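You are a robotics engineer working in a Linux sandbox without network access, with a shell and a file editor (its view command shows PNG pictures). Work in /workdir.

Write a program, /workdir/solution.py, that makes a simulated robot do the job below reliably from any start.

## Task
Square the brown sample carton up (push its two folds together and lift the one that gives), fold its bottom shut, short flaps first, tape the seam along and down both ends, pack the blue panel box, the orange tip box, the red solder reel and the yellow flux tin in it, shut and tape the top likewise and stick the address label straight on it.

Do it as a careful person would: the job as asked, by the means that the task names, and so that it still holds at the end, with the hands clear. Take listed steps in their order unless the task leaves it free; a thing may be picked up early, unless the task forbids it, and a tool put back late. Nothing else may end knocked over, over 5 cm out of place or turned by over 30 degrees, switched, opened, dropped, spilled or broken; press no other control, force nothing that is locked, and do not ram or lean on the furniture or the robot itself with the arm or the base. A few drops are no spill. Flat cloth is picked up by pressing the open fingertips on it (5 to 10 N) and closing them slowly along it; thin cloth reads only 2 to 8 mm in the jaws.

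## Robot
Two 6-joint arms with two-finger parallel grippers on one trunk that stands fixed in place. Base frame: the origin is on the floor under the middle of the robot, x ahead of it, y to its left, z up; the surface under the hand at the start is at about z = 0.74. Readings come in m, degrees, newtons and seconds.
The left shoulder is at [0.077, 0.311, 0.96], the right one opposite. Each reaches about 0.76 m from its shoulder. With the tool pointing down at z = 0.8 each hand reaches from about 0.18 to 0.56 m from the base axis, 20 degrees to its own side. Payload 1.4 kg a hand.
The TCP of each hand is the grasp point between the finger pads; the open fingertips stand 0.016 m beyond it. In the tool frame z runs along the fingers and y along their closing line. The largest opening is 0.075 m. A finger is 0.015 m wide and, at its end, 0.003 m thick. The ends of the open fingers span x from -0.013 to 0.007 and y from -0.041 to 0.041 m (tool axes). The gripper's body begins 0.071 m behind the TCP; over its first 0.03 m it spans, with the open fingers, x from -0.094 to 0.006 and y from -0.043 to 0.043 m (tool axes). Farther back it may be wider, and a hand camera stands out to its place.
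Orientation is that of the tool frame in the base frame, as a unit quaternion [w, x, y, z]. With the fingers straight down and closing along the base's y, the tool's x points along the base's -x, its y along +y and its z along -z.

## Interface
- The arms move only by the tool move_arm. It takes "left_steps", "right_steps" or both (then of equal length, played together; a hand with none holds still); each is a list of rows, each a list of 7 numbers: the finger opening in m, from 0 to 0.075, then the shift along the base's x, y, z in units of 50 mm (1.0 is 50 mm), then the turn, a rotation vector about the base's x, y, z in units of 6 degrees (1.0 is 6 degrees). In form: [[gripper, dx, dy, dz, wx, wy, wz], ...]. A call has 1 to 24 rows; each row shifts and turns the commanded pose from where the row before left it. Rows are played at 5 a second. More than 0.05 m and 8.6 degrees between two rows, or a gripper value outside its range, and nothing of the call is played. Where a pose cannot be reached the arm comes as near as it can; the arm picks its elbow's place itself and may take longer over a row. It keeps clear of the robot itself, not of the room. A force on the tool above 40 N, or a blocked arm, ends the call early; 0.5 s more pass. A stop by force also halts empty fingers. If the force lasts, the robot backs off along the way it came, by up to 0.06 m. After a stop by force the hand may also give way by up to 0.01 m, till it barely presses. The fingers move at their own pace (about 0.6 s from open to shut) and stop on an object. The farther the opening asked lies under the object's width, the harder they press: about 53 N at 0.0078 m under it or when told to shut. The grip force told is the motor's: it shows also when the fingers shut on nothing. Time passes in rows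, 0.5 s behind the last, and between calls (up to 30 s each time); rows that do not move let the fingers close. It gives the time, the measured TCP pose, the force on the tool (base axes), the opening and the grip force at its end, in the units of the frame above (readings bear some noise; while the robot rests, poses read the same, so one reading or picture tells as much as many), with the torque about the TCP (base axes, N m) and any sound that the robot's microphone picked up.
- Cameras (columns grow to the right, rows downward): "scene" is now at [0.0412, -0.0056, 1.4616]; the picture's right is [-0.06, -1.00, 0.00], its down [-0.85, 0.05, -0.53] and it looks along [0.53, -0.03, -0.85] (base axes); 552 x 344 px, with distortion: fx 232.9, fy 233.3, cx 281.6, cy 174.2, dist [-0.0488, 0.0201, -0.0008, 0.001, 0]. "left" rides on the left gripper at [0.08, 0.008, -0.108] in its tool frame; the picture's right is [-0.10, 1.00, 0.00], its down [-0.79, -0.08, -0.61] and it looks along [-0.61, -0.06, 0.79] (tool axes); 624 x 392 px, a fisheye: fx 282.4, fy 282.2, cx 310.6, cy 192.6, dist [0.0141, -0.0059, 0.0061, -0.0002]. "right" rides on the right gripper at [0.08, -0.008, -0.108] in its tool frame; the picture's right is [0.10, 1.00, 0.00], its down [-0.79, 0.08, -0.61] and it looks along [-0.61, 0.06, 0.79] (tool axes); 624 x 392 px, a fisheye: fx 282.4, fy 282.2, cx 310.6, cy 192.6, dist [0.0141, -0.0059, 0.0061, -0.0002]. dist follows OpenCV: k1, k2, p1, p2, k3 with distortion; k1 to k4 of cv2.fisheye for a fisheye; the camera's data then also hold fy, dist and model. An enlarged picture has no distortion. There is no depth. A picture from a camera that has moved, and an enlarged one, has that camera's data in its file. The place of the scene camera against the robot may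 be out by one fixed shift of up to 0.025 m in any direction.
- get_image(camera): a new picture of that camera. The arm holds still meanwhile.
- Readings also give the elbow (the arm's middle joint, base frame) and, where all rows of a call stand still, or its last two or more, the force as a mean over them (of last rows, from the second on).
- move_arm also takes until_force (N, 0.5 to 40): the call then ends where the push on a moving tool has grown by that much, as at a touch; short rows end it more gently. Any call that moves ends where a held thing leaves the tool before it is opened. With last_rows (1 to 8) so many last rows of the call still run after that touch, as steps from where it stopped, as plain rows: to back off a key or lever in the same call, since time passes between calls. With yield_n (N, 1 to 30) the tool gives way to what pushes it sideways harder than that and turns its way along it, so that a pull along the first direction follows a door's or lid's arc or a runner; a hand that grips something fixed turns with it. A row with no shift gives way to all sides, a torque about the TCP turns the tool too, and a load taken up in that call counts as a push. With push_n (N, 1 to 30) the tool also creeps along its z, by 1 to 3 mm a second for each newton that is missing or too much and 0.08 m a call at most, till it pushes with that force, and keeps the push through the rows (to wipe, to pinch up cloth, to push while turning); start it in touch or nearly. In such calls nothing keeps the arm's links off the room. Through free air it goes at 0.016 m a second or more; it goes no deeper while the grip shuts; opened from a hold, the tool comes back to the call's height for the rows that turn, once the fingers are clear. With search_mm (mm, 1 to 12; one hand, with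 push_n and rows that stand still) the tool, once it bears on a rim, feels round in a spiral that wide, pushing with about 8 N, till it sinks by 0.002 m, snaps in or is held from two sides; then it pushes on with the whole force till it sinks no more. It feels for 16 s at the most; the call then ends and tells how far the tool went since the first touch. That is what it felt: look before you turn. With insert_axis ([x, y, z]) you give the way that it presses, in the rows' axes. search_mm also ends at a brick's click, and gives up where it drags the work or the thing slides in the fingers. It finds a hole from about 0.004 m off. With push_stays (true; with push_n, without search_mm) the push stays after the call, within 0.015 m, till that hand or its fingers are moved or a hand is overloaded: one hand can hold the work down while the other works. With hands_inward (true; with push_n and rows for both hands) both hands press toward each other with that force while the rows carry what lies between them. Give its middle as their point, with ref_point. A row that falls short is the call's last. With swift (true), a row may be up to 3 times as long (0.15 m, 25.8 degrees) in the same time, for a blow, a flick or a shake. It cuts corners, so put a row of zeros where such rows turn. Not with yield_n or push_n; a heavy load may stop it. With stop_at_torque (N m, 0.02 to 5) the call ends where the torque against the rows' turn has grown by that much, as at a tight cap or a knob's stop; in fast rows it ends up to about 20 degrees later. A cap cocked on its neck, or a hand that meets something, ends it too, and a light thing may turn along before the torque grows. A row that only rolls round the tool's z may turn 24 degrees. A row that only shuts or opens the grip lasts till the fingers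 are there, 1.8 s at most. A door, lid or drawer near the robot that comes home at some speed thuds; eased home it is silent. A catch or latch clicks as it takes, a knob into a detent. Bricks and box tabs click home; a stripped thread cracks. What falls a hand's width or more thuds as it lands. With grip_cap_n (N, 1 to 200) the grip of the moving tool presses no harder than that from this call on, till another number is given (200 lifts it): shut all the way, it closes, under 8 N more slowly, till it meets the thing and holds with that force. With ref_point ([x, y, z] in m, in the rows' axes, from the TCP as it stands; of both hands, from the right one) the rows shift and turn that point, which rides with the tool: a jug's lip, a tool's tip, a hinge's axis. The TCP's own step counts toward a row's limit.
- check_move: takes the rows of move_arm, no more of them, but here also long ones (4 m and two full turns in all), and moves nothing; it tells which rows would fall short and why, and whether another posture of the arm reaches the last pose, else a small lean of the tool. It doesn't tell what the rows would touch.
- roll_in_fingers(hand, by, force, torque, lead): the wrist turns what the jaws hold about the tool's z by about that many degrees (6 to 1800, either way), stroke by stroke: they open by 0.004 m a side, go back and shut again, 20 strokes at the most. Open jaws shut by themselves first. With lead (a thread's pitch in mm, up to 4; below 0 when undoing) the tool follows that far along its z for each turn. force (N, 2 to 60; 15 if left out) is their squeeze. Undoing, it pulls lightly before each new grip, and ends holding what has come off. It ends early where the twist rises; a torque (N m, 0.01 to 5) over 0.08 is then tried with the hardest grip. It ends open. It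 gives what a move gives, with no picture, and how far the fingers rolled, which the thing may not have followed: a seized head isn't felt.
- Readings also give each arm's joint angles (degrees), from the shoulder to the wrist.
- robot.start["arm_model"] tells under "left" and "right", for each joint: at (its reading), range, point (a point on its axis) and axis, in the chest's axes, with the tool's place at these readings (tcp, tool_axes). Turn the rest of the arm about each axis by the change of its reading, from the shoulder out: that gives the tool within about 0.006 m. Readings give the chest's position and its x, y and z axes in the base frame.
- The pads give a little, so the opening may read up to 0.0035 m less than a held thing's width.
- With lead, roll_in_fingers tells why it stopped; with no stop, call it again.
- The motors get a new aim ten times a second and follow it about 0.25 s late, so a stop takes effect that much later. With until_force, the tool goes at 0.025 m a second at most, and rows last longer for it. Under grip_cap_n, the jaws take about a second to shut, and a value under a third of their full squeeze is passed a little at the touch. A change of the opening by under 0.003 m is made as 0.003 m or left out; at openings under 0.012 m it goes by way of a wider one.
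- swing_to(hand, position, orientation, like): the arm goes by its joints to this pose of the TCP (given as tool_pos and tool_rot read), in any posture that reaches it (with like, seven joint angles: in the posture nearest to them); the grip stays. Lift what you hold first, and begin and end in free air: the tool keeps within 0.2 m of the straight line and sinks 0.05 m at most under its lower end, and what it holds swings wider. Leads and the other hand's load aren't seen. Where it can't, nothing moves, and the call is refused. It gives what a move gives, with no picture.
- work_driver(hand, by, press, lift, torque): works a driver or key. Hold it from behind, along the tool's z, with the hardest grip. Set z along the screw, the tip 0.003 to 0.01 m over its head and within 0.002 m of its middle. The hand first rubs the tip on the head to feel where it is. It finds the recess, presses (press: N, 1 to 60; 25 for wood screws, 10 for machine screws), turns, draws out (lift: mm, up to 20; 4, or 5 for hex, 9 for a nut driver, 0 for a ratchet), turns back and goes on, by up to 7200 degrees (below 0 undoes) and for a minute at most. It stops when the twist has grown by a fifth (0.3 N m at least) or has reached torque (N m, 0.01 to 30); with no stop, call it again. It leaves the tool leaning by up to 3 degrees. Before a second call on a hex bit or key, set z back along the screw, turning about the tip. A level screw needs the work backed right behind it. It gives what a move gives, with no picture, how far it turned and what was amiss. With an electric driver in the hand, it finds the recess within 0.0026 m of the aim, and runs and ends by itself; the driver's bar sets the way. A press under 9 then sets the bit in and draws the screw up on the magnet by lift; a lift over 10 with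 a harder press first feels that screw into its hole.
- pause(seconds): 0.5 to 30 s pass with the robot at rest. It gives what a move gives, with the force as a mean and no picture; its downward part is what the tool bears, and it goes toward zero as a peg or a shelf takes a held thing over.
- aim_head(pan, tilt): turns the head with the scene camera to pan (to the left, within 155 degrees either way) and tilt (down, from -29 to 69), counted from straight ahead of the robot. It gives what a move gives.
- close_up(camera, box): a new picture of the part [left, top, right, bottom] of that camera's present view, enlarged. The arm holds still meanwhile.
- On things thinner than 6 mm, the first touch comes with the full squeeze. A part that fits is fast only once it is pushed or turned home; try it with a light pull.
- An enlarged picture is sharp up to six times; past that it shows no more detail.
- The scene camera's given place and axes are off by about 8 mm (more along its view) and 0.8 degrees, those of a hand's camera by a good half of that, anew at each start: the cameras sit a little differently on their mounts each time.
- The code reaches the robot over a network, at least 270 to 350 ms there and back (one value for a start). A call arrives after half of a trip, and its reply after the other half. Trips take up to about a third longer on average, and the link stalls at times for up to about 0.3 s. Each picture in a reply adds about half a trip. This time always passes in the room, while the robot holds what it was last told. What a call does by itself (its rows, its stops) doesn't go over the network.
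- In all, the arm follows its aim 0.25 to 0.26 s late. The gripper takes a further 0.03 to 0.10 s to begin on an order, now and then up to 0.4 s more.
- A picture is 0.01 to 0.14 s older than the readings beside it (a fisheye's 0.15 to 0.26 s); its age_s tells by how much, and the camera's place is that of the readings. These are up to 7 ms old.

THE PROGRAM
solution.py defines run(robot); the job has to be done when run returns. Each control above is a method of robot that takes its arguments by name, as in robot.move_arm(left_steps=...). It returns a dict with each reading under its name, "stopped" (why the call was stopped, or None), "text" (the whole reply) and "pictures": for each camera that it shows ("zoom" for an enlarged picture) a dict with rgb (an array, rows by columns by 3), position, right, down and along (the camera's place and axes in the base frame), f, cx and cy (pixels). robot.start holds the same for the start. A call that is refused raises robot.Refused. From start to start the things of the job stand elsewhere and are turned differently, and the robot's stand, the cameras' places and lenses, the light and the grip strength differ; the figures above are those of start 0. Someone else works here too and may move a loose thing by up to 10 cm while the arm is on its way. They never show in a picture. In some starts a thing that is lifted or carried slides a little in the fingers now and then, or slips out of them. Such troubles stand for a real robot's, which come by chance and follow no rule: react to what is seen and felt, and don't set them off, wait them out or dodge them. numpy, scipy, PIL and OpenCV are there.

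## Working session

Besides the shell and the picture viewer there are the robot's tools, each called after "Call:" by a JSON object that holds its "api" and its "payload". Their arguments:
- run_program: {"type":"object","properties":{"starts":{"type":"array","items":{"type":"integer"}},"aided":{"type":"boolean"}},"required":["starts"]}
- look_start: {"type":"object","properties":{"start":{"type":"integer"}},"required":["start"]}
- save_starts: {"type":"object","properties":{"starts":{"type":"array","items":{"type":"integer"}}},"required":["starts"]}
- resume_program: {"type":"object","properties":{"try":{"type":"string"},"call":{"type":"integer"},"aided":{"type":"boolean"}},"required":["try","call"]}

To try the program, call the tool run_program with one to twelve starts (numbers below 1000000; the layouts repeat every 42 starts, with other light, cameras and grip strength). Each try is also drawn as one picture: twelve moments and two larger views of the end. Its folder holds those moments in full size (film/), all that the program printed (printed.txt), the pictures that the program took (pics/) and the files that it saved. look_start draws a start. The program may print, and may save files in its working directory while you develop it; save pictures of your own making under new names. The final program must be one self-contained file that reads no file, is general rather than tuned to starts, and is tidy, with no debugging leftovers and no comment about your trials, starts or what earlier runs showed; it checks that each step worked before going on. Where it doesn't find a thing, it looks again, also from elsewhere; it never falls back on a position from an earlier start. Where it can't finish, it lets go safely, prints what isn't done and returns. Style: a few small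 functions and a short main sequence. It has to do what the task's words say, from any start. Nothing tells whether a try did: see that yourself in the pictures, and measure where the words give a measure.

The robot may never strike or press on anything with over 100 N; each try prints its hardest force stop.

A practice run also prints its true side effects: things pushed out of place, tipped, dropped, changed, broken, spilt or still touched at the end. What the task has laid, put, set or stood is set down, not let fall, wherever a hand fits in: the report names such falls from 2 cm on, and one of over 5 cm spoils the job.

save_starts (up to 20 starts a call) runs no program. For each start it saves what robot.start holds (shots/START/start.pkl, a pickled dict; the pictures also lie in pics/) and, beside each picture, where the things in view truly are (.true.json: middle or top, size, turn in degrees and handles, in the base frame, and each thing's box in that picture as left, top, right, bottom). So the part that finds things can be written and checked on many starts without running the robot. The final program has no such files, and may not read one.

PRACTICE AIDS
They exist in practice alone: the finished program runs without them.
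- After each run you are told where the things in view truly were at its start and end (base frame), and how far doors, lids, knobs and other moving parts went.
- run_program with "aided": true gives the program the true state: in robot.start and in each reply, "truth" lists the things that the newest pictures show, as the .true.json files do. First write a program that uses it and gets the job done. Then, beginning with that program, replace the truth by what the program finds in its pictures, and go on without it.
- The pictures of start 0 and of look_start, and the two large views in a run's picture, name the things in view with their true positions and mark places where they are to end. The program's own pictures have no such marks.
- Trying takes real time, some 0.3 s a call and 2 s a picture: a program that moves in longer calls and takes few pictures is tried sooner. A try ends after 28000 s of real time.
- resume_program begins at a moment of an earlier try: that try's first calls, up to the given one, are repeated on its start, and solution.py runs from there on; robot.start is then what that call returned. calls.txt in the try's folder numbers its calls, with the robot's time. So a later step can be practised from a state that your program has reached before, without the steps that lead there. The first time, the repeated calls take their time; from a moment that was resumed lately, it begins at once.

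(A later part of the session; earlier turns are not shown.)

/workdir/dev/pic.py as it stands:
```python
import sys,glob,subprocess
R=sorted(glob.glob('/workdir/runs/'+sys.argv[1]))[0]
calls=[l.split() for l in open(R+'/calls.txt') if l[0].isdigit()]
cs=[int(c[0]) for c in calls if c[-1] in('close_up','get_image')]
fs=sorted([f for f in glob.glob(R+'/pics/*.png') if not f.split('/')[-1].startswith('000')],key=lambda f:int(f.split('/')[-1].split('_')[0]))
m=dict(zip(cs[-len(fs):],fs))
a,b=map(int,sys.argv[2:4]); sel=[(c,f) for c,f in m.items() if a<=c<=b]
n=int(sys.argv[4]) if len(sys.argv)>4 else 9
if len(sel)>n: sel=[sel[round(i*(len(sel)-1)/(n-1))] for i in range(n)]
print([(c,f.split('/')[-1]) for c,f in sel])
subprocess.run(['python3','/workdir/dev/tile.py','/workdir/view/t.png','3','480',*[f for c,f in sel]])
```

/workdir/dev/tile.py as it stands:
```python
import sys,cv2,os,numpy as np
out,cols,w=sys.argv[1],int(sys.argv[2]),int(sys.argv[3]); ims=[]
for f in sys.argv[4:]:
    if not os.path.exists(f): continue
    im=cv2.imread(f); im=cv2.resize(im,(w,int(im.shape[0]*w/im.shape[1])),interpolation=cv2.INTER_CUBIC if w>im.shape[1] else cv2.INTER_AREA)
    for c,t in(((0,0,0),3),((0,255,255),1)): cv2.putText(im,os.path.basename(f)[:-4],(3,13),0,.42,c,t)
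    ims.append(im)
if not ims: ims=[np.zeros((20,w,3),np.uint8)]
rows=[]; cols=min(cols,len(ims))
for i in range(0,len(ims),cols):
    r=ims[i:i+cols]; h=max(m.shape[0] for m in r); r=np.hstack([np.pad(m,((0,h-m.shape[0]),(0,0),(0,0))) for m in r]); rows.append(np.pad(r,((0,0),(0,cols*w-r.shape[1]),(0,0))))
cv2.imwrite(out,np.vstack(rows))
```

```bash
cd /workdir; python3 dev/pic.py 149_start145 140 222 18; cp view/t.png view/a.png; sed -n 135,170p runs/149_start145/calls.txt | tr '\n' ';'
```

```text
[(149, '179_zoom.png'), (153, '183_zoom.png'), (156, '187_zoom.png'), (160, '191_zoom.png'), (162, '193_zoom.png'), (167, '198_zoom.png'), (172, '204_zoom.png'), (174, '206_zoom.png'), (180, '212_zoom.png'), (182, '214_zoom.png'), (187, '219_zoom.png'), (192, '225_zoom.png'), (202, '235_zoom.png'), (214, '248_zoom.png'), (215, '249_scene.png'), (217, '251_zoom.png'), (218, '252_zoom.png'), (222, '256_zoom.png')]
135 288.7 s move_arm;136 290.2 s move_arm;137 296.6 s move_arm;138 298.4 s move_arm;139 298.8 s close_up;140 301.1 s move_arm;141 304.9 s move_arm;142 306.2 s pause;143 311.9 s move_arm;144 318.0 s move_arm;145 320.4 s move_arm;146 321.4 s move_arm;147 322.8 s move_arm;148 324.5 s move_arm;149 324.8 s close_up;150 325.7 s close_up;151 331.0 s move_arm;152 334.7 s move_arm;153 335.0 s close_up;154 337.3 s move_arm;155 338.7 s move_arm;156 339.0 s close_up;157 340.4 s move_arm;158 340.7 s close_up;159 342.0 s move_arm;160 342.4 s close_up;161 343.7 s move_arm;162 344.1 s close_up;163 346.6 s move_arm;164 346.9 s close_up;165 352.8 s move_arm;166 355.7 s move_arm;167 356.0 s close_up;168 358.2 s move_arm;169 359.6 s move_arm;170 360.7 s move_arm;
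```

View /workdir/view/a.png

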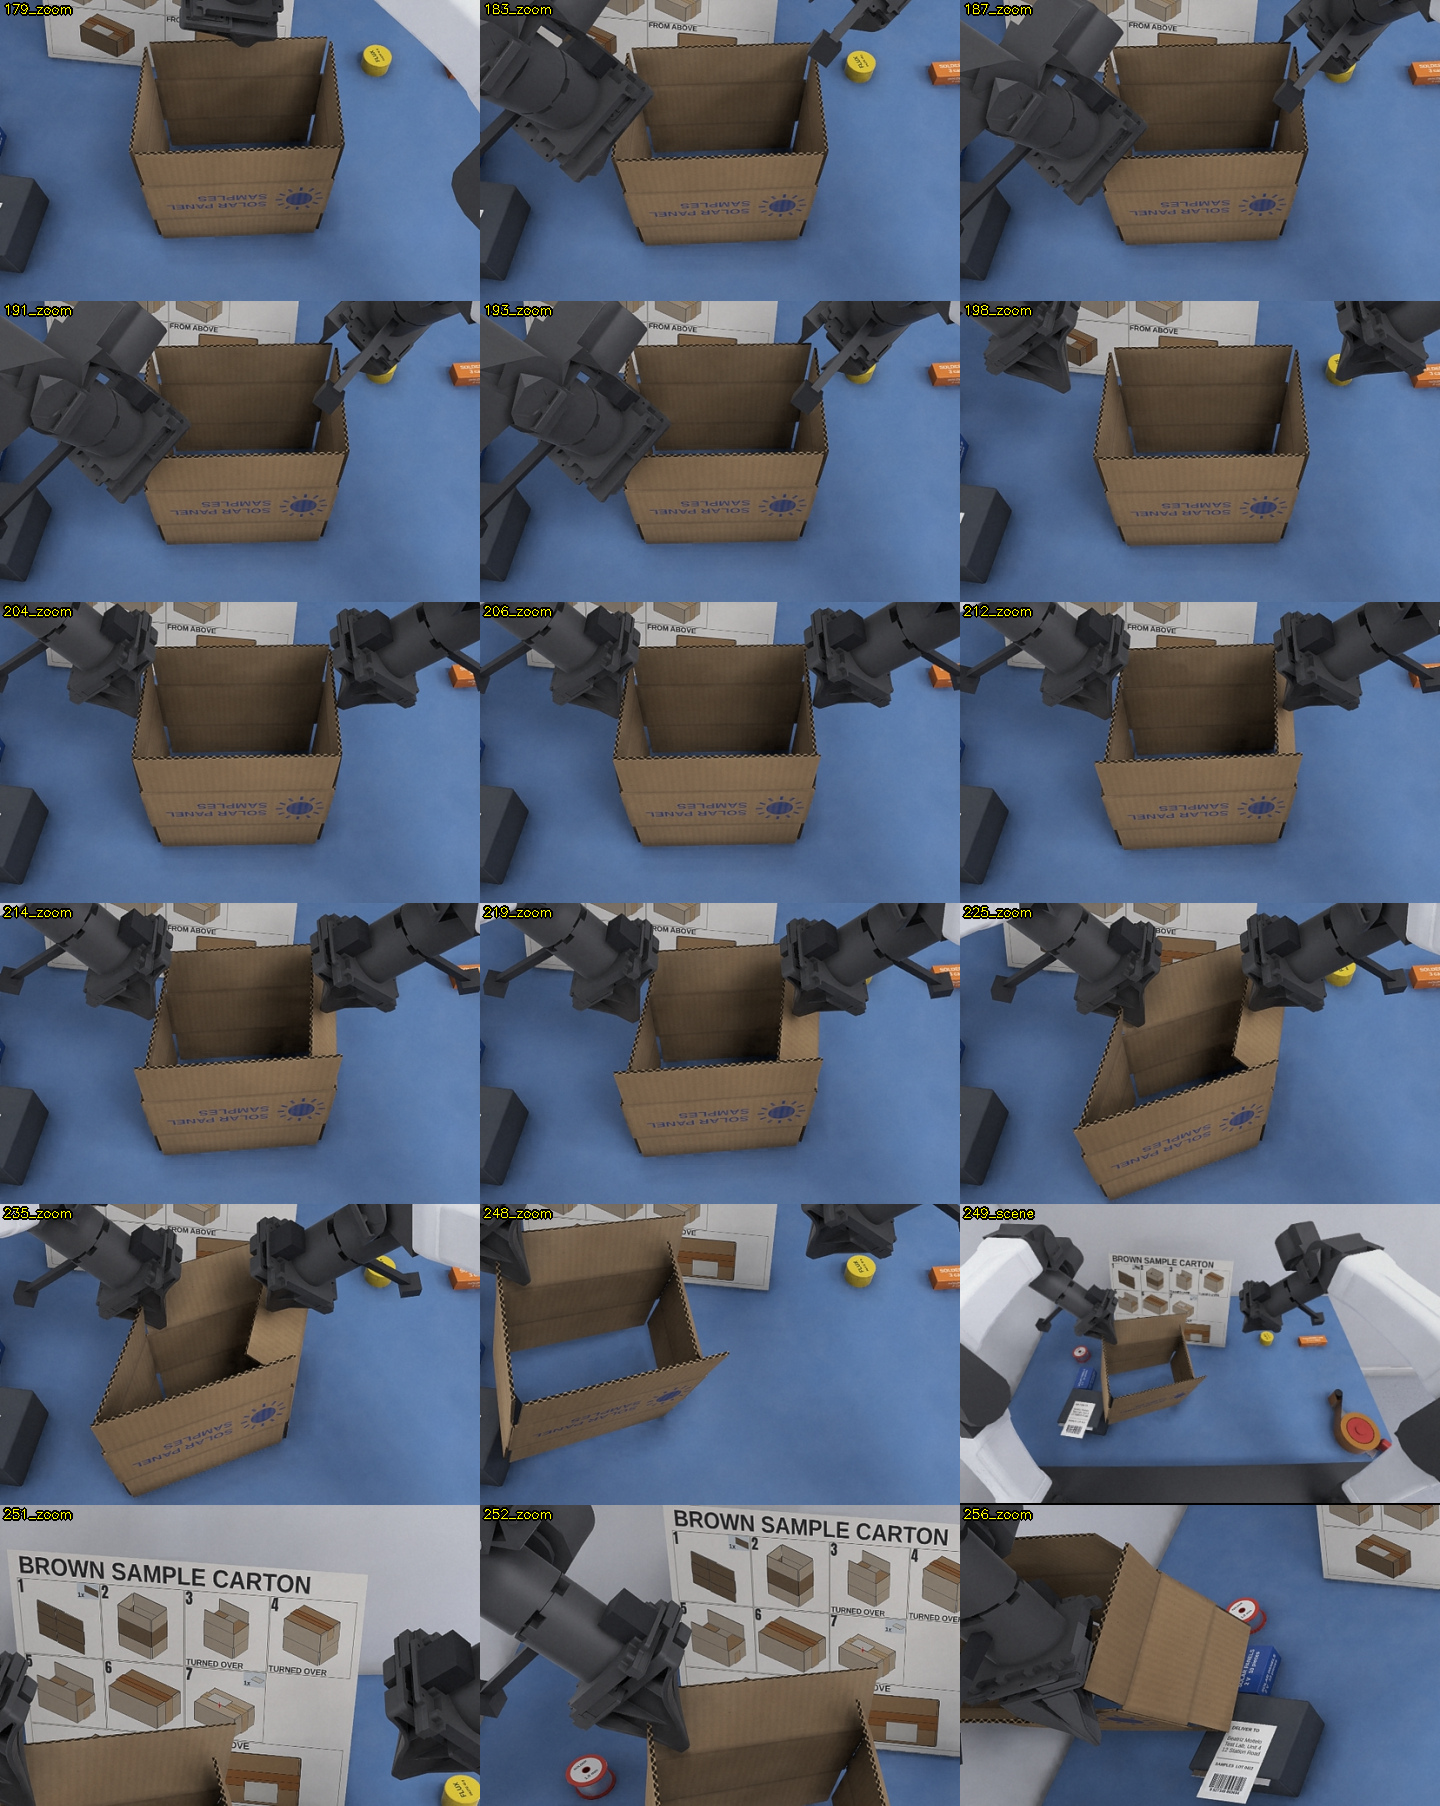

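```bash
cd /workdir; python3 dev/pic.py 149_start150 640 921 24; cp view/t.png view/a.png; python3 dev/pic.py 149_start149 715 763 12; cp view/t.png view/b.png;  python3 dev/pic.py 149_start163 735 777 15; cp view/t.png view/c.png
```

```text
[(642, '695_right.png'), (649, '703_zoom.png'), (664, '718_zoom.png'), (667, '721_zoom.png'), (673, '727_zoom.png'), (677, '731_zoom.png'), (681, '735_zoom.png'), (689, '743_zoom.png'), (693, '748_zoom.png'), (705, '760_zoom.png'), (731, '786_zoom.png'), (736, '791_zoom.png'), (742, '797_zoom.png'), (746, '801_zoom.png'), (750, '805_zoom.png'), (756, '812_zoom.png'), (760, '816_zoom.png'), (766, '822_zoom.png'), (787, '843_zoom.png'), (799, '856_zoom.png'), (815, '872_zoom.png'), (826, '883_zoom.png'), (882, '940_zoom.png'), (911, '970_zoom.png')]
[(717, '773_right.png'), (721, '777_zoom.png'), (726, '782_right.png'), (737, '793_zoom.png'), (744, '801_right.png'), (748, '805_zoom.png'), (749, '806_scene.png'), (752, '809_scene.png'), (755, '812_scene.png')]
[(735, '792_zoom.png'), (742, '799_zoom.png'), (745, '802_zoom.png'), (747, '804_right.png'), (756, '813_zoom.png'), (764, '822_scene.png'), (765, '823_zoom.png'), (768, '826_scene.png'), (769, '827_zoom.png')]
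```

View /workdir/view/a.png

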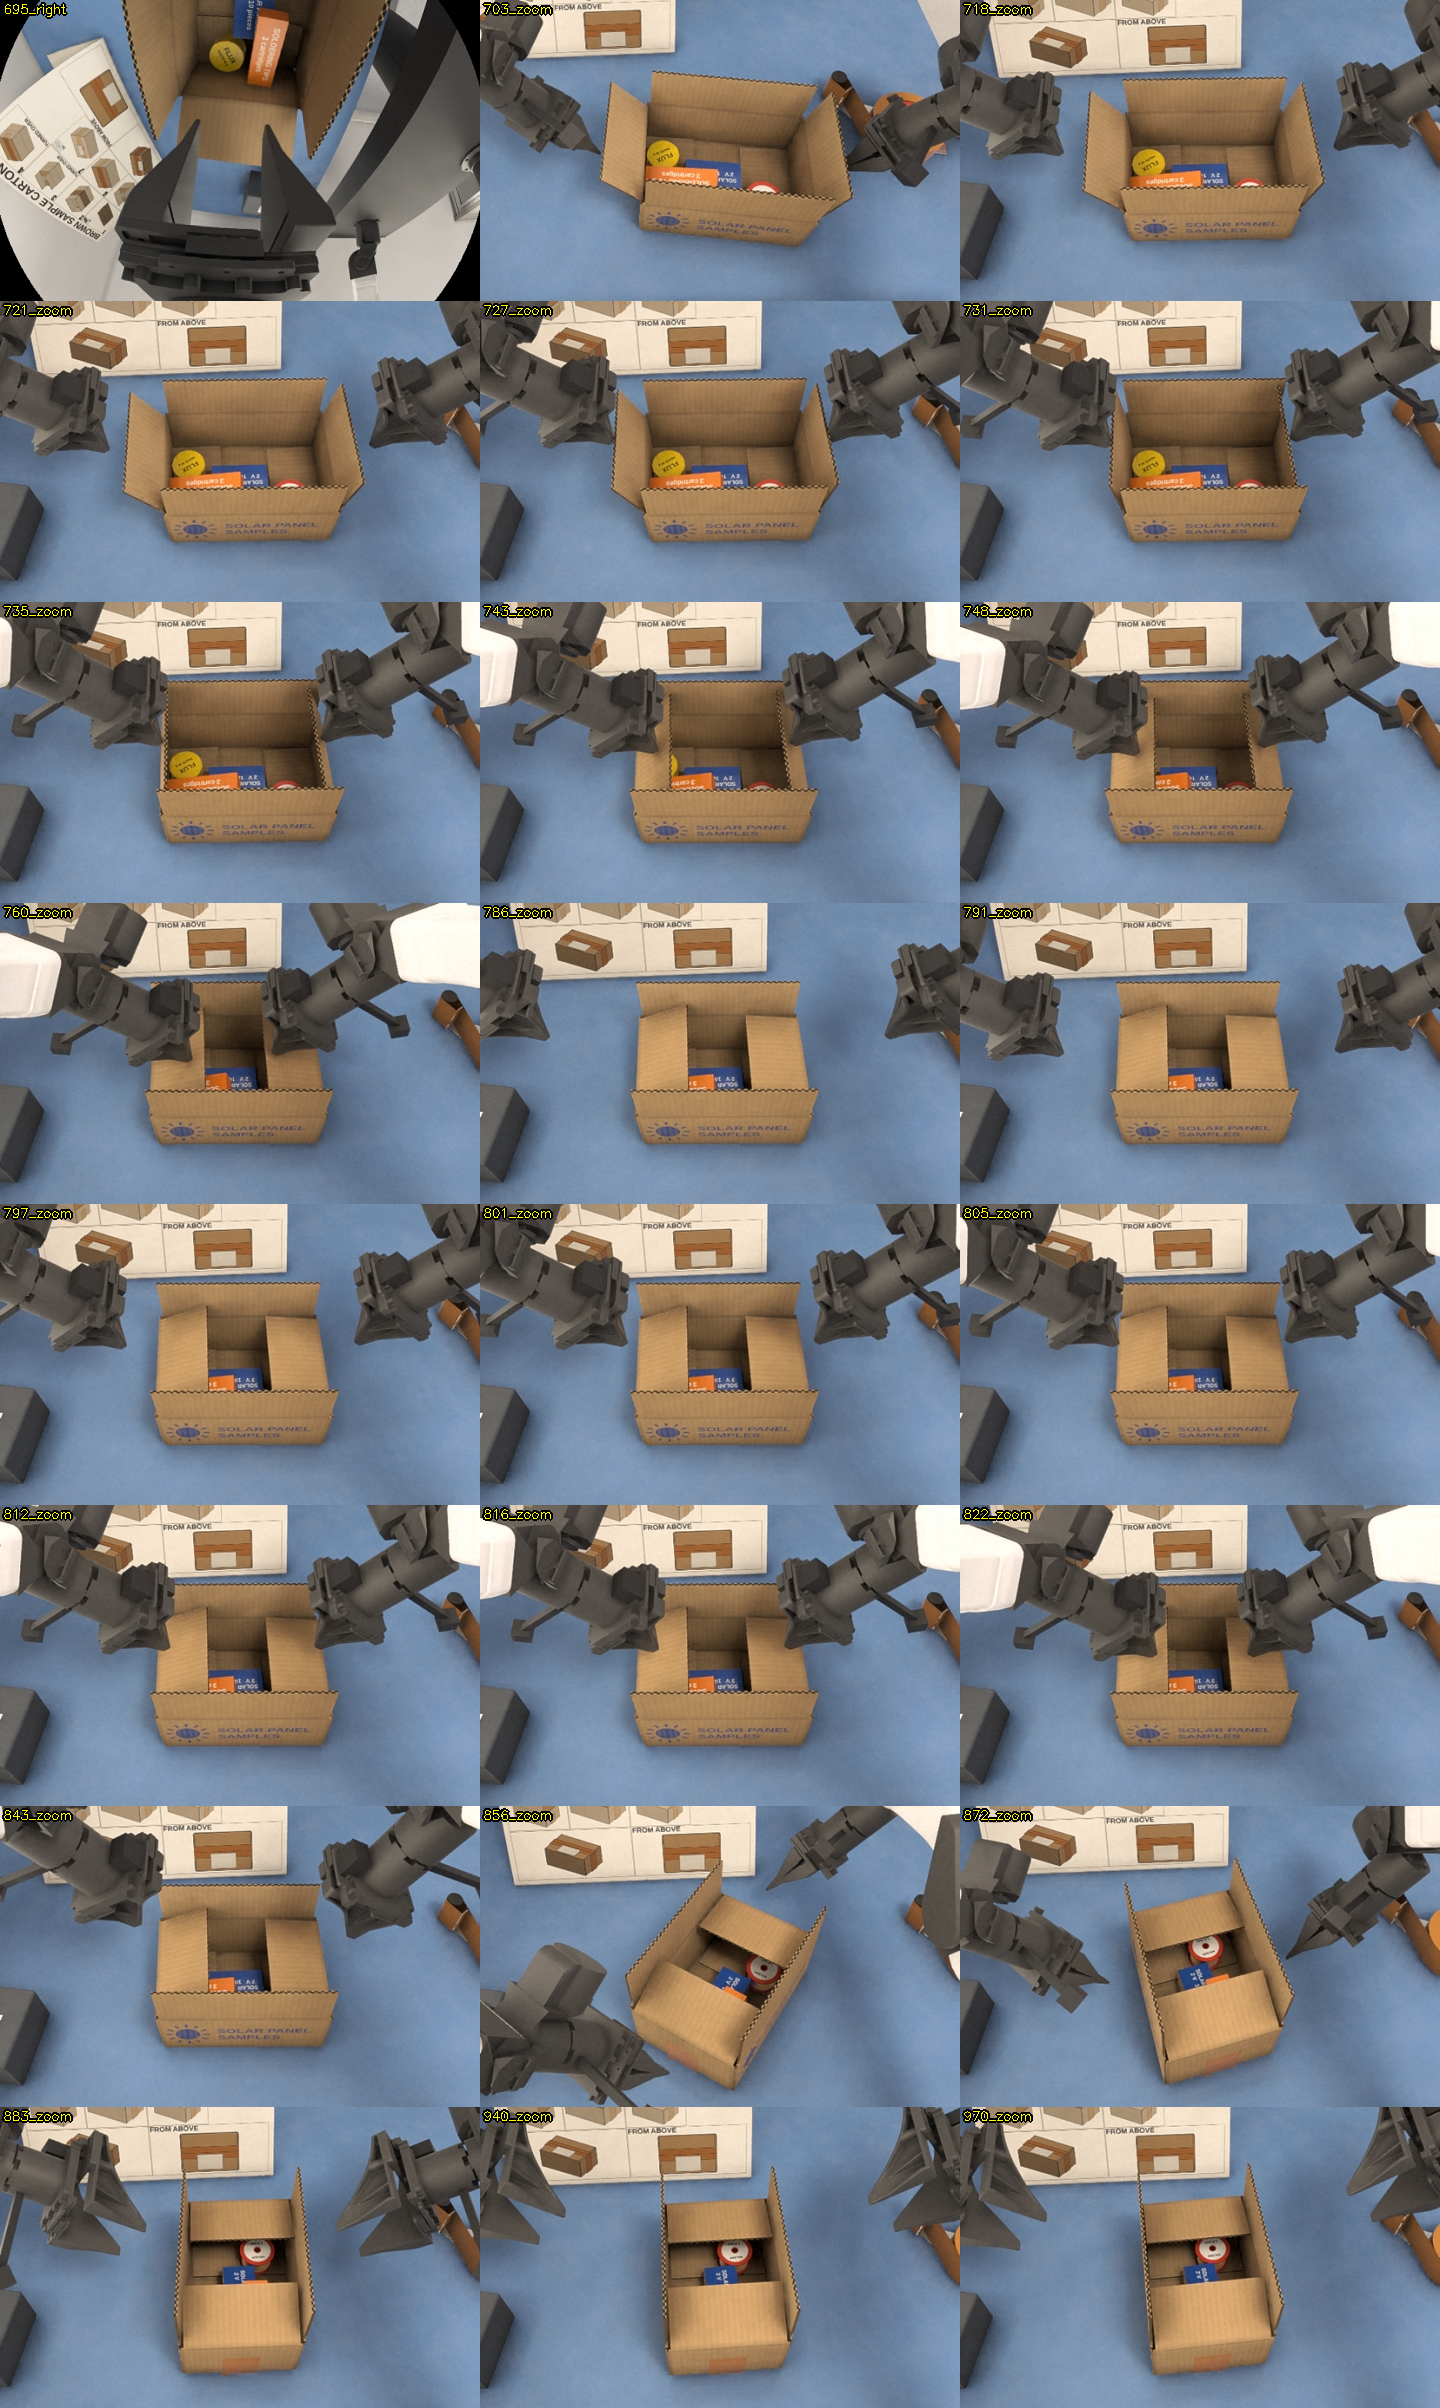

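View /workdir/view/b.png

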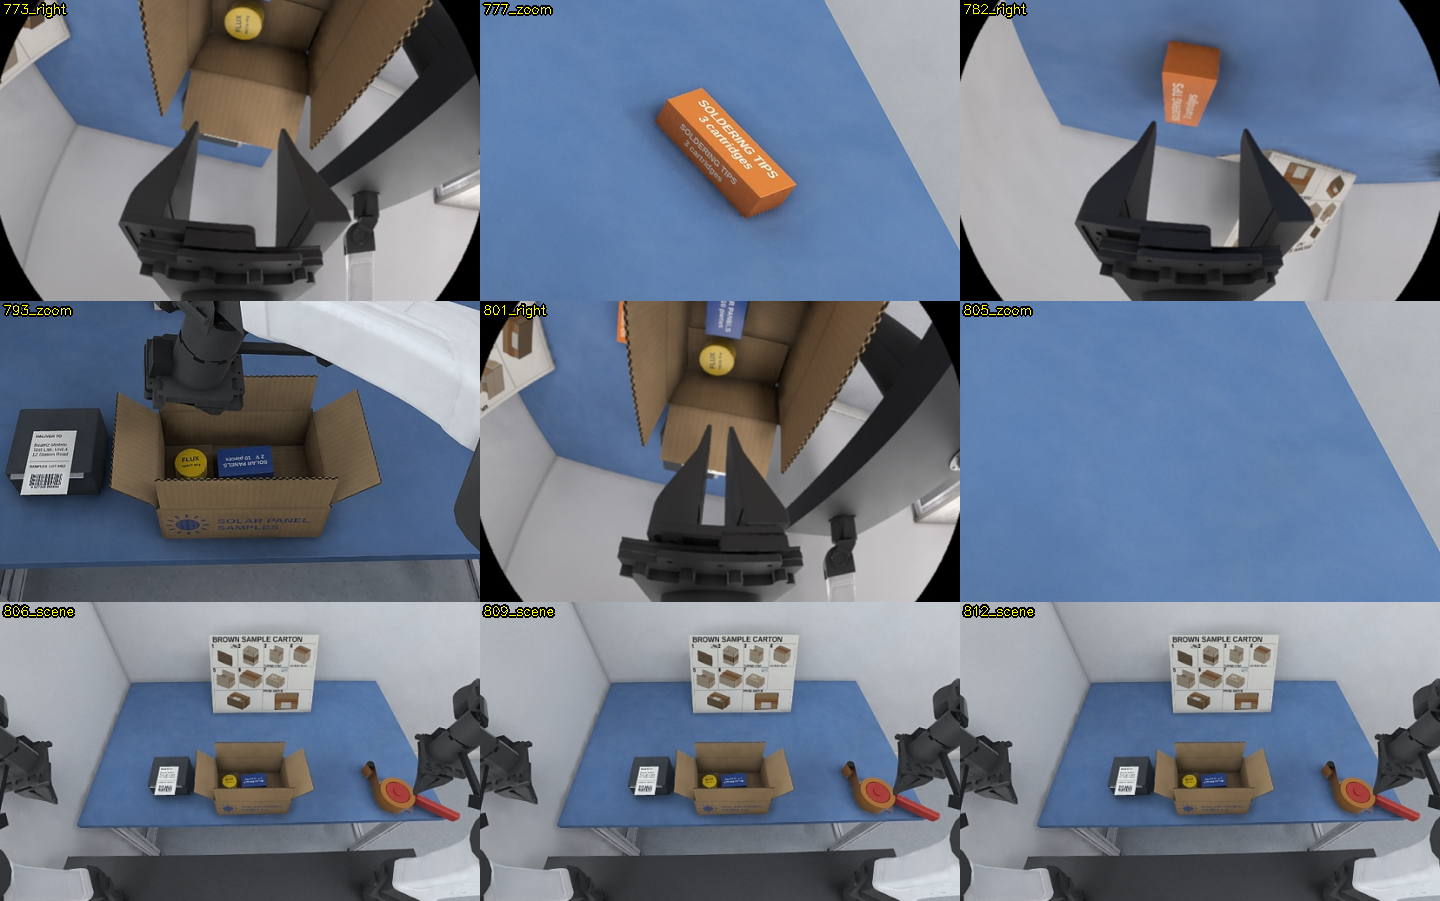

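View /workdir/view/c.png

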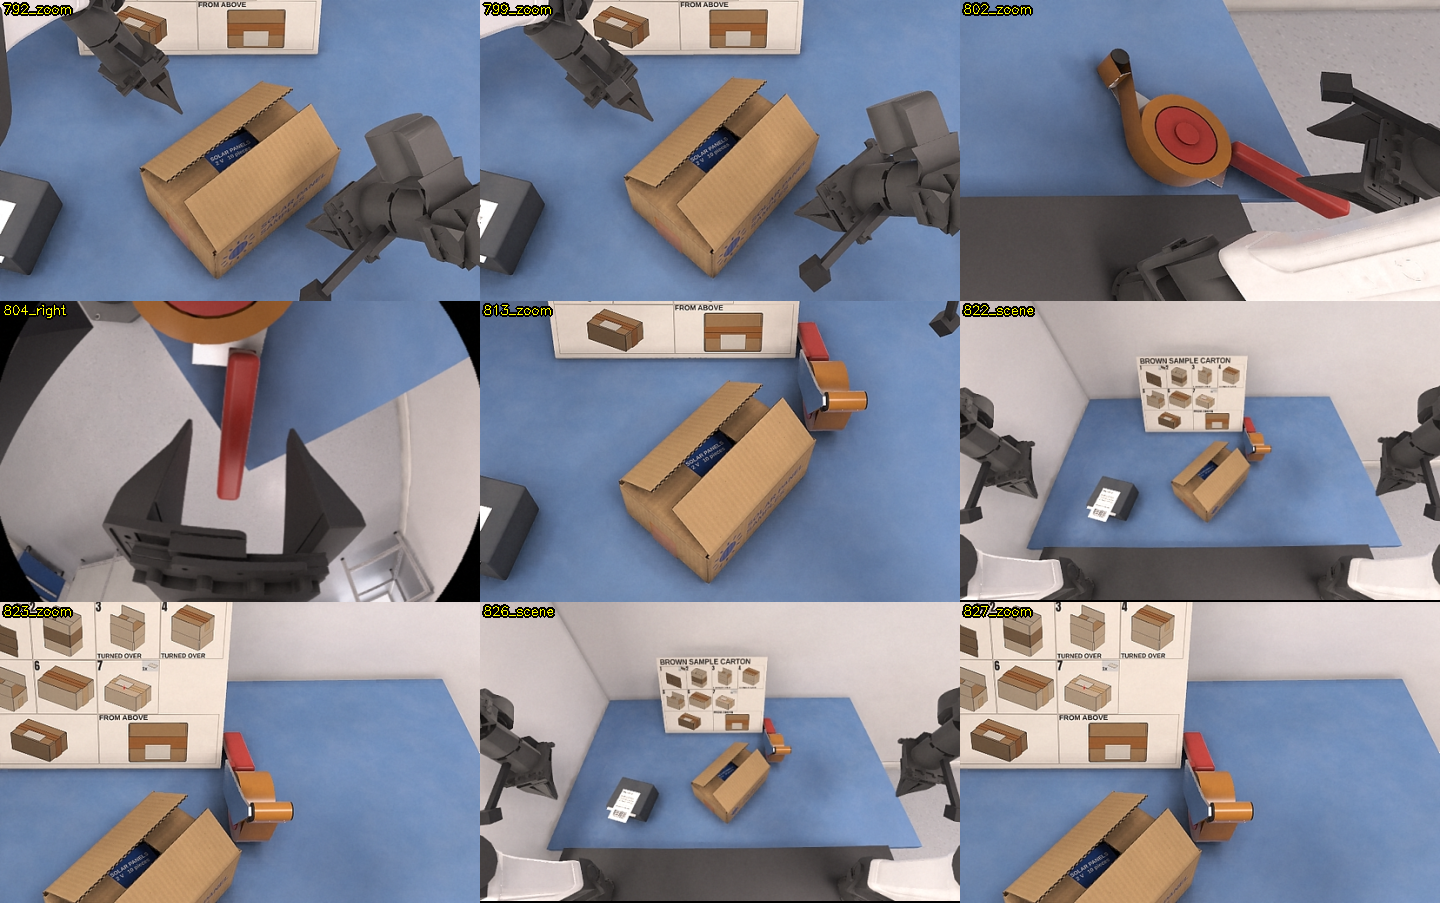

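```bash
cd /workdir; cat src/i_gun.py; cat src/j_tape.py; python3 dev/pic.py 149_start150 520 645 15; cp view/t.png view/a.png
```

```text
# ---------------------------------------------------------------- handling the tape gun

ROLLER, HUB, BALANCE, GUN_WEIGHT = vec(.141, -.05, .029), vec(.037, .0075, .058), vec(.015, 0, .026), 4 * Z
GUN_BALLS = np.vstack([beads((-.14, -.017, .029), (-.02, -.017, .029), .018, 6),
                       beads((.09, -.03, .029), ROLLER, .026, 2),
                       np.c_[vec(.037, .0075, .029) + .028 * spin(2, np.arange(0, 360, 60))[..., 0], np.full(6, .031)]])
TO_MOVE = [Hold(vec(x, -.017, .029), frame(vec(sin(slant), 0, -cos(slant)), -X))
           for x, slant in ((-.06, 18), (-.068, 8), (-.076, 0), (-.088, -10))]
TO_TAPE = Hold(vec(-.05, -.017, .025), frame(vec(sin(10), 0, -cos(10)), X))     # the wrist half a turn round


def over_gun(hold, spot, height, grip=0.):
    return hold.aim(spot.at(*BALANCE) + height * Z, spot.axes, BALANCE, grip)


def holds_gun(bench):
    return .016 < bench.arms.width('right') < .03


def gun_seen(bench, spot, hold):
    """The spot, shifted to where the right hand's camera sees the handle and, if it rides over it, the hub's edge."""
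    view = bench.from_hand('right')
    (x, y, _), (on_hub, aside, _) = (((np.vstack([spot.at(), *view.blobs('red', TABLE + z)]) - spot.at()) @ spot.axes).T
                                     for z in (.04, .055))
    handle = y[(abs(x + .06) < .025) & (abs(y + .017) < .045)] + .017
    shift = np.median(handle) if len(handle) > 100 else 0
    hub = on_hub[(abs(on_hub) < .07) & (abs(aside - shift - .014) < .008)] - .003
    return spot.shifted(np.percentile(hub, 1) if hold is TO_TAPE and len(hub) > 100 else 0, shift)


def find_fallen_gun(bench):
    """Looks for the gun in every way that it can lie."""
    def sightings():
        for patch in bench.wide().blobs('red', TABLE + .04, bench.hiding(GUN))[:3]:
            view = bench.close(np.median(patch, 0), .25)
            guesses = [Spot(*np.median(patch, 0)[:2], yaw).shifted(ahead)
                       for yaw in range(0, 360, 15) for ahead in (-.037, .09)]
            guesses = [guess for guess in guesses if guess.x > bench.near and guess.y > bench.right]
            for roll in (0, 90, -90, 180):
                kind = bench.kinds[GUN] = Gun(roll)
                if spot := guesses and bench.match(GUN, view, guesses):
                    yield view.cover, kind, spot

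    for _ in range(2):
        bench.park()
        if best := max(sightings(), default=None):
            _, bench.kinds[GUN], bench.spots[GUN] = best
            return
    raise Trouble('the tape gun is lost')


def take_gun(bench, hold):
    """Lifts the gun by its handle."""
    def over(spot, *heights):
        return [{'right': over_gun(hold, spot, height, .066)} for height in heights]

    arms = bench.arms
    for _ in range(4):
        arms.follow(*bench.approach(GUN, lambda spot: over(spot, .09, .05)), within=.003, limit=8)
        seen = gun_seen(bench, bench.spots[GUN], hold)
        reached = arms.follow(*over(seen, .045, 0), within=.004, limit=8, tries=2)
        arms.grip('right', 0)
        arms.wait(.5)
        if holds_gun(bench):
            del bench.spots[GUN]
            arms.load['right'] = hold.load(GUN_BALLS)
            arms.glide(*({'right': over_gun(hold, seen, up).pressing(NONE, GUN_WEIGHT)} for up in (.01, .09)), step=.01)
            return
        arms.let_go('right', .06)
        if not reached and seen.x < .33:                # the robot keeps its arm well off its trunk
            drag(bench, GUN, HUB, .04 * X, 12)
    raise Trouble('the tape gun cannot be gripped')


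def put_gun(bench, hold, spot):
    """Lays the gun down, or looks for it if it has slipped out on the way."""
    arms = bench.arms
    above, near = ({'right': over_gun(hold, spot, up).pressing(NONE, GUN_WEIGHT)} for up in (.1, .025))
    if holds_gun(bench):
        bench.go(above)
    if held := holds_gun(bench) and arms.follow(near):
        arms.glide({'right': over_gun(hold, spot, -.002)}, step=.005)
    arms.let_go('right', .06, .08)
    del arms.load['right']
    if held:
        bench.spots[GUN] = spot
        with suppress(Trouble):
            return bench.find(GUN)
    find_fallen_gun(bench)


def gun_rest(bench):
    """A free spot off to the right, where the gun lies so that the hand can take it either way round."""
    def room(spot):
        balls = placed(GUN_BALLS, spot.at(), spot.axes)
        free = min(box.gap(balls).min() for box in bench.furniture[1:] + bench.things(GUN) + TRUNK)
        on_table = min(balls[4:, 0].min() - bench.near, balls[4:, 1].min() - bench.right) - .03
        aside = (np.linalg.norm((balls[:, :2] - (.42, 0)) * (.7, 1), axis=1) - balls[:, 3]).min()
        return min(free / .035, 1) + min(on_table / .02, 0) + 4 * min(aside, .34)

    def ease(spot):
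        aims = [over_gun(hold, spot, up, .06) for hold in (TO_MOVE[1], TO_TAPE) for up in (0, .1)]
        return comfort('right', aims, bench.obstacles(GUN) + [TRUNK[0]._replace(half=TRUNK[0].half + .015)]).min()

    spots = [Spot(x, y, angle_of(x - .06, y + .3) + turn) for x in np.arange(.22, .56, .02)
             for y in np.arange(-.6, -.15, .025) for turn in (70, 85, 100, -70, -85, -100)]
    return max(sorted(spots, key=room)[-600:], key=lambda spot: room(spot) + 2 * min(ease(spot), .6))


def easiest_hold(bench, *spots):
    """The hold that suits the gun best at all these spots, and its score."""
    holds = [*TO_MOVE, TO_TAPE]
    scores = [comfort('right', [over_gun(hold, spot, up, .06) for spot in spots for up in (0, .09)],
                      bench.obstacles(GUN)).min().clip(max=.7) for hold in holds]
    return holds[np.argmax(scores)], max(scores)


def topple_gun(bench):
    """A fingertip tips the gun from its edge onto its side."""
    def plan(spot):
        def way(hand, lean, turn):
            out, toward = outward(hand, spot.at()), -axes[:, 2]
            aim = touching(origin + axes @ HUB + .04 * Z, leaning(spin(2, turn) @ -out, 0, out, lean), toward)
            return [aim.moved(on * toward + up * Z) for on, up in ((-.025, .06), (-.025, 0), (.055, 0), (.055, .06))]
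        origin, axes = bench.kinds[GUN].pose(spot)
        return either(way, bench.obstacles(GUN), (15, 30, 42, 54), (0, 45, -45))[0]

    near, *stages = bench.approach(GUN, plan)
    bench.arms.follow(near)
    bench.arms.stroke(*stages)
    find_fallen_gun(bench)


def flip_gun(bench):
    """Lets the upturned gun swing down from a light grip on its handle's end, and lays it down the right way up."""
    def arc(spot, side, camera, angles, grip=0.):
        axes = spot.axes @ frame(vec(sin(18), 0, -cos(18)), camera * X)
        return [Aim(spot.at(.14 - .27 * cos(angle), .017 * side, .029 + .3 * sin(angle)), axes, grip, NONE)
                for angle in angles]

    arms, spot = bench.arms, bench.spots.pop(GUN)
    (camera,), _ = easiest('right', lambda _, camera: arc(spot, 1, camera, (0, 90)), bench.obstacles(), (-1, 1))
    above, *down = ({'right': aim} for aim in arc(spot, 1, camera, (20, 10, 0), .066))
    bench.go(above)
    arms.follow(*down, limit=8)
    arms.grip('right', 0, grip_cap_n=8)
    arms.wait(1.5)
    arms.glide(*({'right': aim} for aim in arc(spot, 1, camera, range(0, 91, 15))))
    arms.load['right'] = beads((0, 0, .04), (0, 0, .22), .06, 4)
    above, *down = ({'right': aim} for aim in arc(bench.gun_rest, -1, -camera, range(90, -1, -10)))
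    bench.go(above)
    arms.glide(*down, step=.008)
    arms.let_go('right', .06)
    arms.grip('right', .06, grip_cap_n=200)
    del arms.load['right']
    find_fallen_gun(bench)


def move_gun(bench, goal):
    """Brings the gun to the goal, on its proper side, from wherever it lies."""
    for enough in np.linspace(.4, 0, 10):
        spot, roll = bench.spots[GUN], bench.kinds[GUN].roll
        if roll == 0 and spot.apart(goal._replace(yaw=spot.yaw + wrap(goal.yaw - spot.yaw))) < .04:
            return
        if abs(roll) == 90:
            topple_gun(bench)
        elif easiest_hold(bench, spot)[1] < enough:
            by_trunk = spot.at(-.09)[0] < .33 and spot.y < -.2
            drag(bench, GUN, HUB * (1, cos(roll), 1),
                 .045 * X if by_trunk else .08 * unit(vec(.4, -.33, TABLE) - spot.at()), 12)
        elif roll:
            flip_gun(bench)
        else:
            end = goal if easiest_hold(bench, spot, goal)[1] > 0 else bench.gun_rest
            hold = easiest_hold(bench, spot, end)[0]
            take_gun(bench, hold)
            put_gun(bench, hold, end)
    raise Trouble('the tape gun does not come to its place')


# ---------------------------------------------------------------- taping

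def on_top(bench, spot, x=0., y=0., z=0.):
    return spot.at(x, y, bench.kinds[CARTON].rim + .0035 + z)


def holding_shut(bench, spot):
    """The left fingers, astride the seam toward its left end, close both long flaps and hold them down."""
    def way(hand, tilt):
        def aim(angle):
            width = np.clip(2 * (.0765 - .056 * sin(angle) + .003 * cos(angle)), .058, .075)    # well clear of the seam
            return Aim(on_top(bench, spot, -.078, 0, .056 * cos(angle)),
                       leaning(-spot.axes[:, 0], tilt), width, TIP + .006 * X)
        return [aim(45).moved(.06 * Z), aim(45).moved(.01 * Z),
                *(aim(angle).pressing(NONE, -5 * Z) for angle in (55, 65, 75, 85)), aim(90).pressing(-12 * Z)]
    return either(way, bench.obstacles(CARTON), (42, 34, 26), hands=['left'])[0]


def rolling(bench, spot, x, z, push=NONE):
    """The gun upright, its roller at this place over the seam."""
    axes = spot.axes @ np.column_stack([-Z, X, -Y])
    return TO_TAPE.aim(on_top(bench, spot, x, 0, z), axes, ROLLER).pressing(spot.axes @ push, GUN_WEIGHT)


def roller_error(bench):
    """The level shift from where the scene camera sees the held gun's roller to where the arm reads it."""
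    arms = bench.arms
    roller, axes = arms.point('right', arms.aim['right'].at), arms.pose('right')[1] @ TO_TAPE.axes.T
    view, parts = bench.close(roller + .04 * Z, .12), Gun().looks(Spot(0, 0, 0))

    def looks(values):
        turned = rot(roller - view.origin, values[2]) @ axes
        return [(colours, [roller - vec(*values[:2], 0) + (solid - TABLE * Z - ROLLER) @ turned.T for solid in solids])
                for colours, solids in parts]

    guesses = list(product(np.linspace(-.045, .045, 7), np.linspace(-.045, .045, 7), [0]))
    values = view.fit(looks, guesses, np.array([(.002, 0, 0), (0, .002, 0), (0, 0, 1), (0, .002, 1), (0, .002, -1)]))
    if norm(values[:2]) > .07:
        raise Trouble('the tape gun has shifted in the hand')
    return vec(*values[:2], 0)


def roll_tape(bench, spot):
    """Rolls tape up the right end wall, over its edge, and along the seam to past its middle."""
    arms, error = bench.arms, np.zeros(3)

    def roll(x, z, push=NONE):
        if not holds_gun(bench):
            raise Trouble('the tape gun slipped out')
        aim = rolling(bench, spot, x, z, push).moved(error)
        if push.any():
            felt = arms.feel('right', aim, .012)
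            error[:] += felt
            if felt[2] < -.014:
                raise Trouble('the roller slid off the carton')
        elif not arms.follow({'right': aim}, within=.003, limit=9, tries=4):
            raise Trouble('the tape gun was stopped')

    def climb():
        """Goes on up with a light push till the wall ends. Returns how far in the roller has got by then."""
        for z in np.arange(-.018, .04, .007):
            aim = rolling(bench, spot, .126, z, -4 * X).moved(error)
            if (past := -arms.feel('right', aim, .012) @ spot.axes[:, 0]) > .007:
                error[2] = arms.point('right', aim.at)[2] - on_top(bench, spot, z=.0125)[2]
                return .126 - past
        raise Trouble('the edge of the carton is not felt')

    roll(.19, .01)
    error += roller_error(bench)
    roll(.16, -.02)
    roll(.15, -.055)
    arms.sounds = ''
    for press in (2, 3.5):
        roll(.126, -.055, -press * X)
    for z in (-.055, -.055, -.045, -.035, -.025):
        roll(.126, z, -6 * X)
    start = min(climb(), .1)
    if 'rip' not in arms.sounds:
        raise Trouble('the tape does not stick')
    roll(start, .018)
    for press in (2, 4):
        roll(start, .0125, -press * Z)
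    with suppress(Trouble):                             # the left hand may be in the way toward the end
        for x in np.linspace(start, -.022, 8):
            roll(x, .0125, -6 * Z)


def lay_strip(bench):
    """One strip of tape while the left hand holds the flaps shut; whether the gun rolled all the way."""
    arms, rolled = bench.arms, False
    bring(bench, -40)
    bench.park('left')
    take_gun(bench, TO_TAPE)
    try:
        bench.approach(CARTON, lambda spot: [{'right': rolling(bench, spot, .195, .04)}])
        if not holds_gun(bench):
            raise Trouble('the tape gun slipped out')
        arms.follow(*bench.approach(CARTON, lambda spot: holding_shut(bench, spot)), limit=12, tries=2)
        bench.spots[CARTON] = bench.spots[CARTON]._replace(bend=90)
        roll_tape(bench, bench.find(CARTON))
        rolled = True
    except Trouble as trouble:
        print('Taping once more, as %s.' % trouble)
    here = arms.aim['right']._replace(point=arms.point('right', arms.aim['right'].at), push=NONE)
    arms.lead['right'] = np.zeros(6)
    back = .007 * bench.spots[CARTON].axes[:, 0]
    arms.glide(*({'right': here.moved(up * Z + back)} for up in (.04, .135)))       # this parts the tape
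    arms.withdraw('left')
    put_gun(bench, TO_TAPE, bench.gun_rest)
    move_gun(bench, bench.gun_rest)
    bench.park()
    bench.find(CARTON)
    return rolled


def taped(bench):
    """Whether the seam differs in hue from the card beside it, all along its +x half."""
    spot = bench.spots[CARTON]
    view = bench.close_on(CARTON, spot)
    for x in np.linspace(0, .1, 6):
        card, *tape = (view.hue_at([on_top(bench, spot, x, y) for y in places])
                       for places in ((-.05, .05), [-.011], [.011]))
        if min(norm(hue - card) for hue in tape) < .1:
            return False
    return True


def tape_seam(bench):
    """Two strips, each from an end wall to past the middle."""
    for turn in (0, -180):
        bench.spots[CARTON] = bench.spots[CARTON].shifted(turn=turn)
        for _ in range(4):
            if lay_strip(bench) and taped(bench):
                break
            if bench.spots[CARTON].bend < 45:
                fold_long(bench)
        else:
            raise Trouble('the seam is not taped')
[(532, '583_left.png'), (535, '586_zoom.png'), (546, '597_zoom.png'), (561, '613_left.png'), (565, '617_zoom.png'), (569, '621_right.png'), (576, '628_scene.png'), (577, '629_zoom.png'), (581, '633_right.png'), (602, '654_right.png'), (606, '658_zoom.png'), (608, '660_zoom.png'), (616, '669_zoom.png'), (628, '681_zoom.png'), (642, '695_right.png')]
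```

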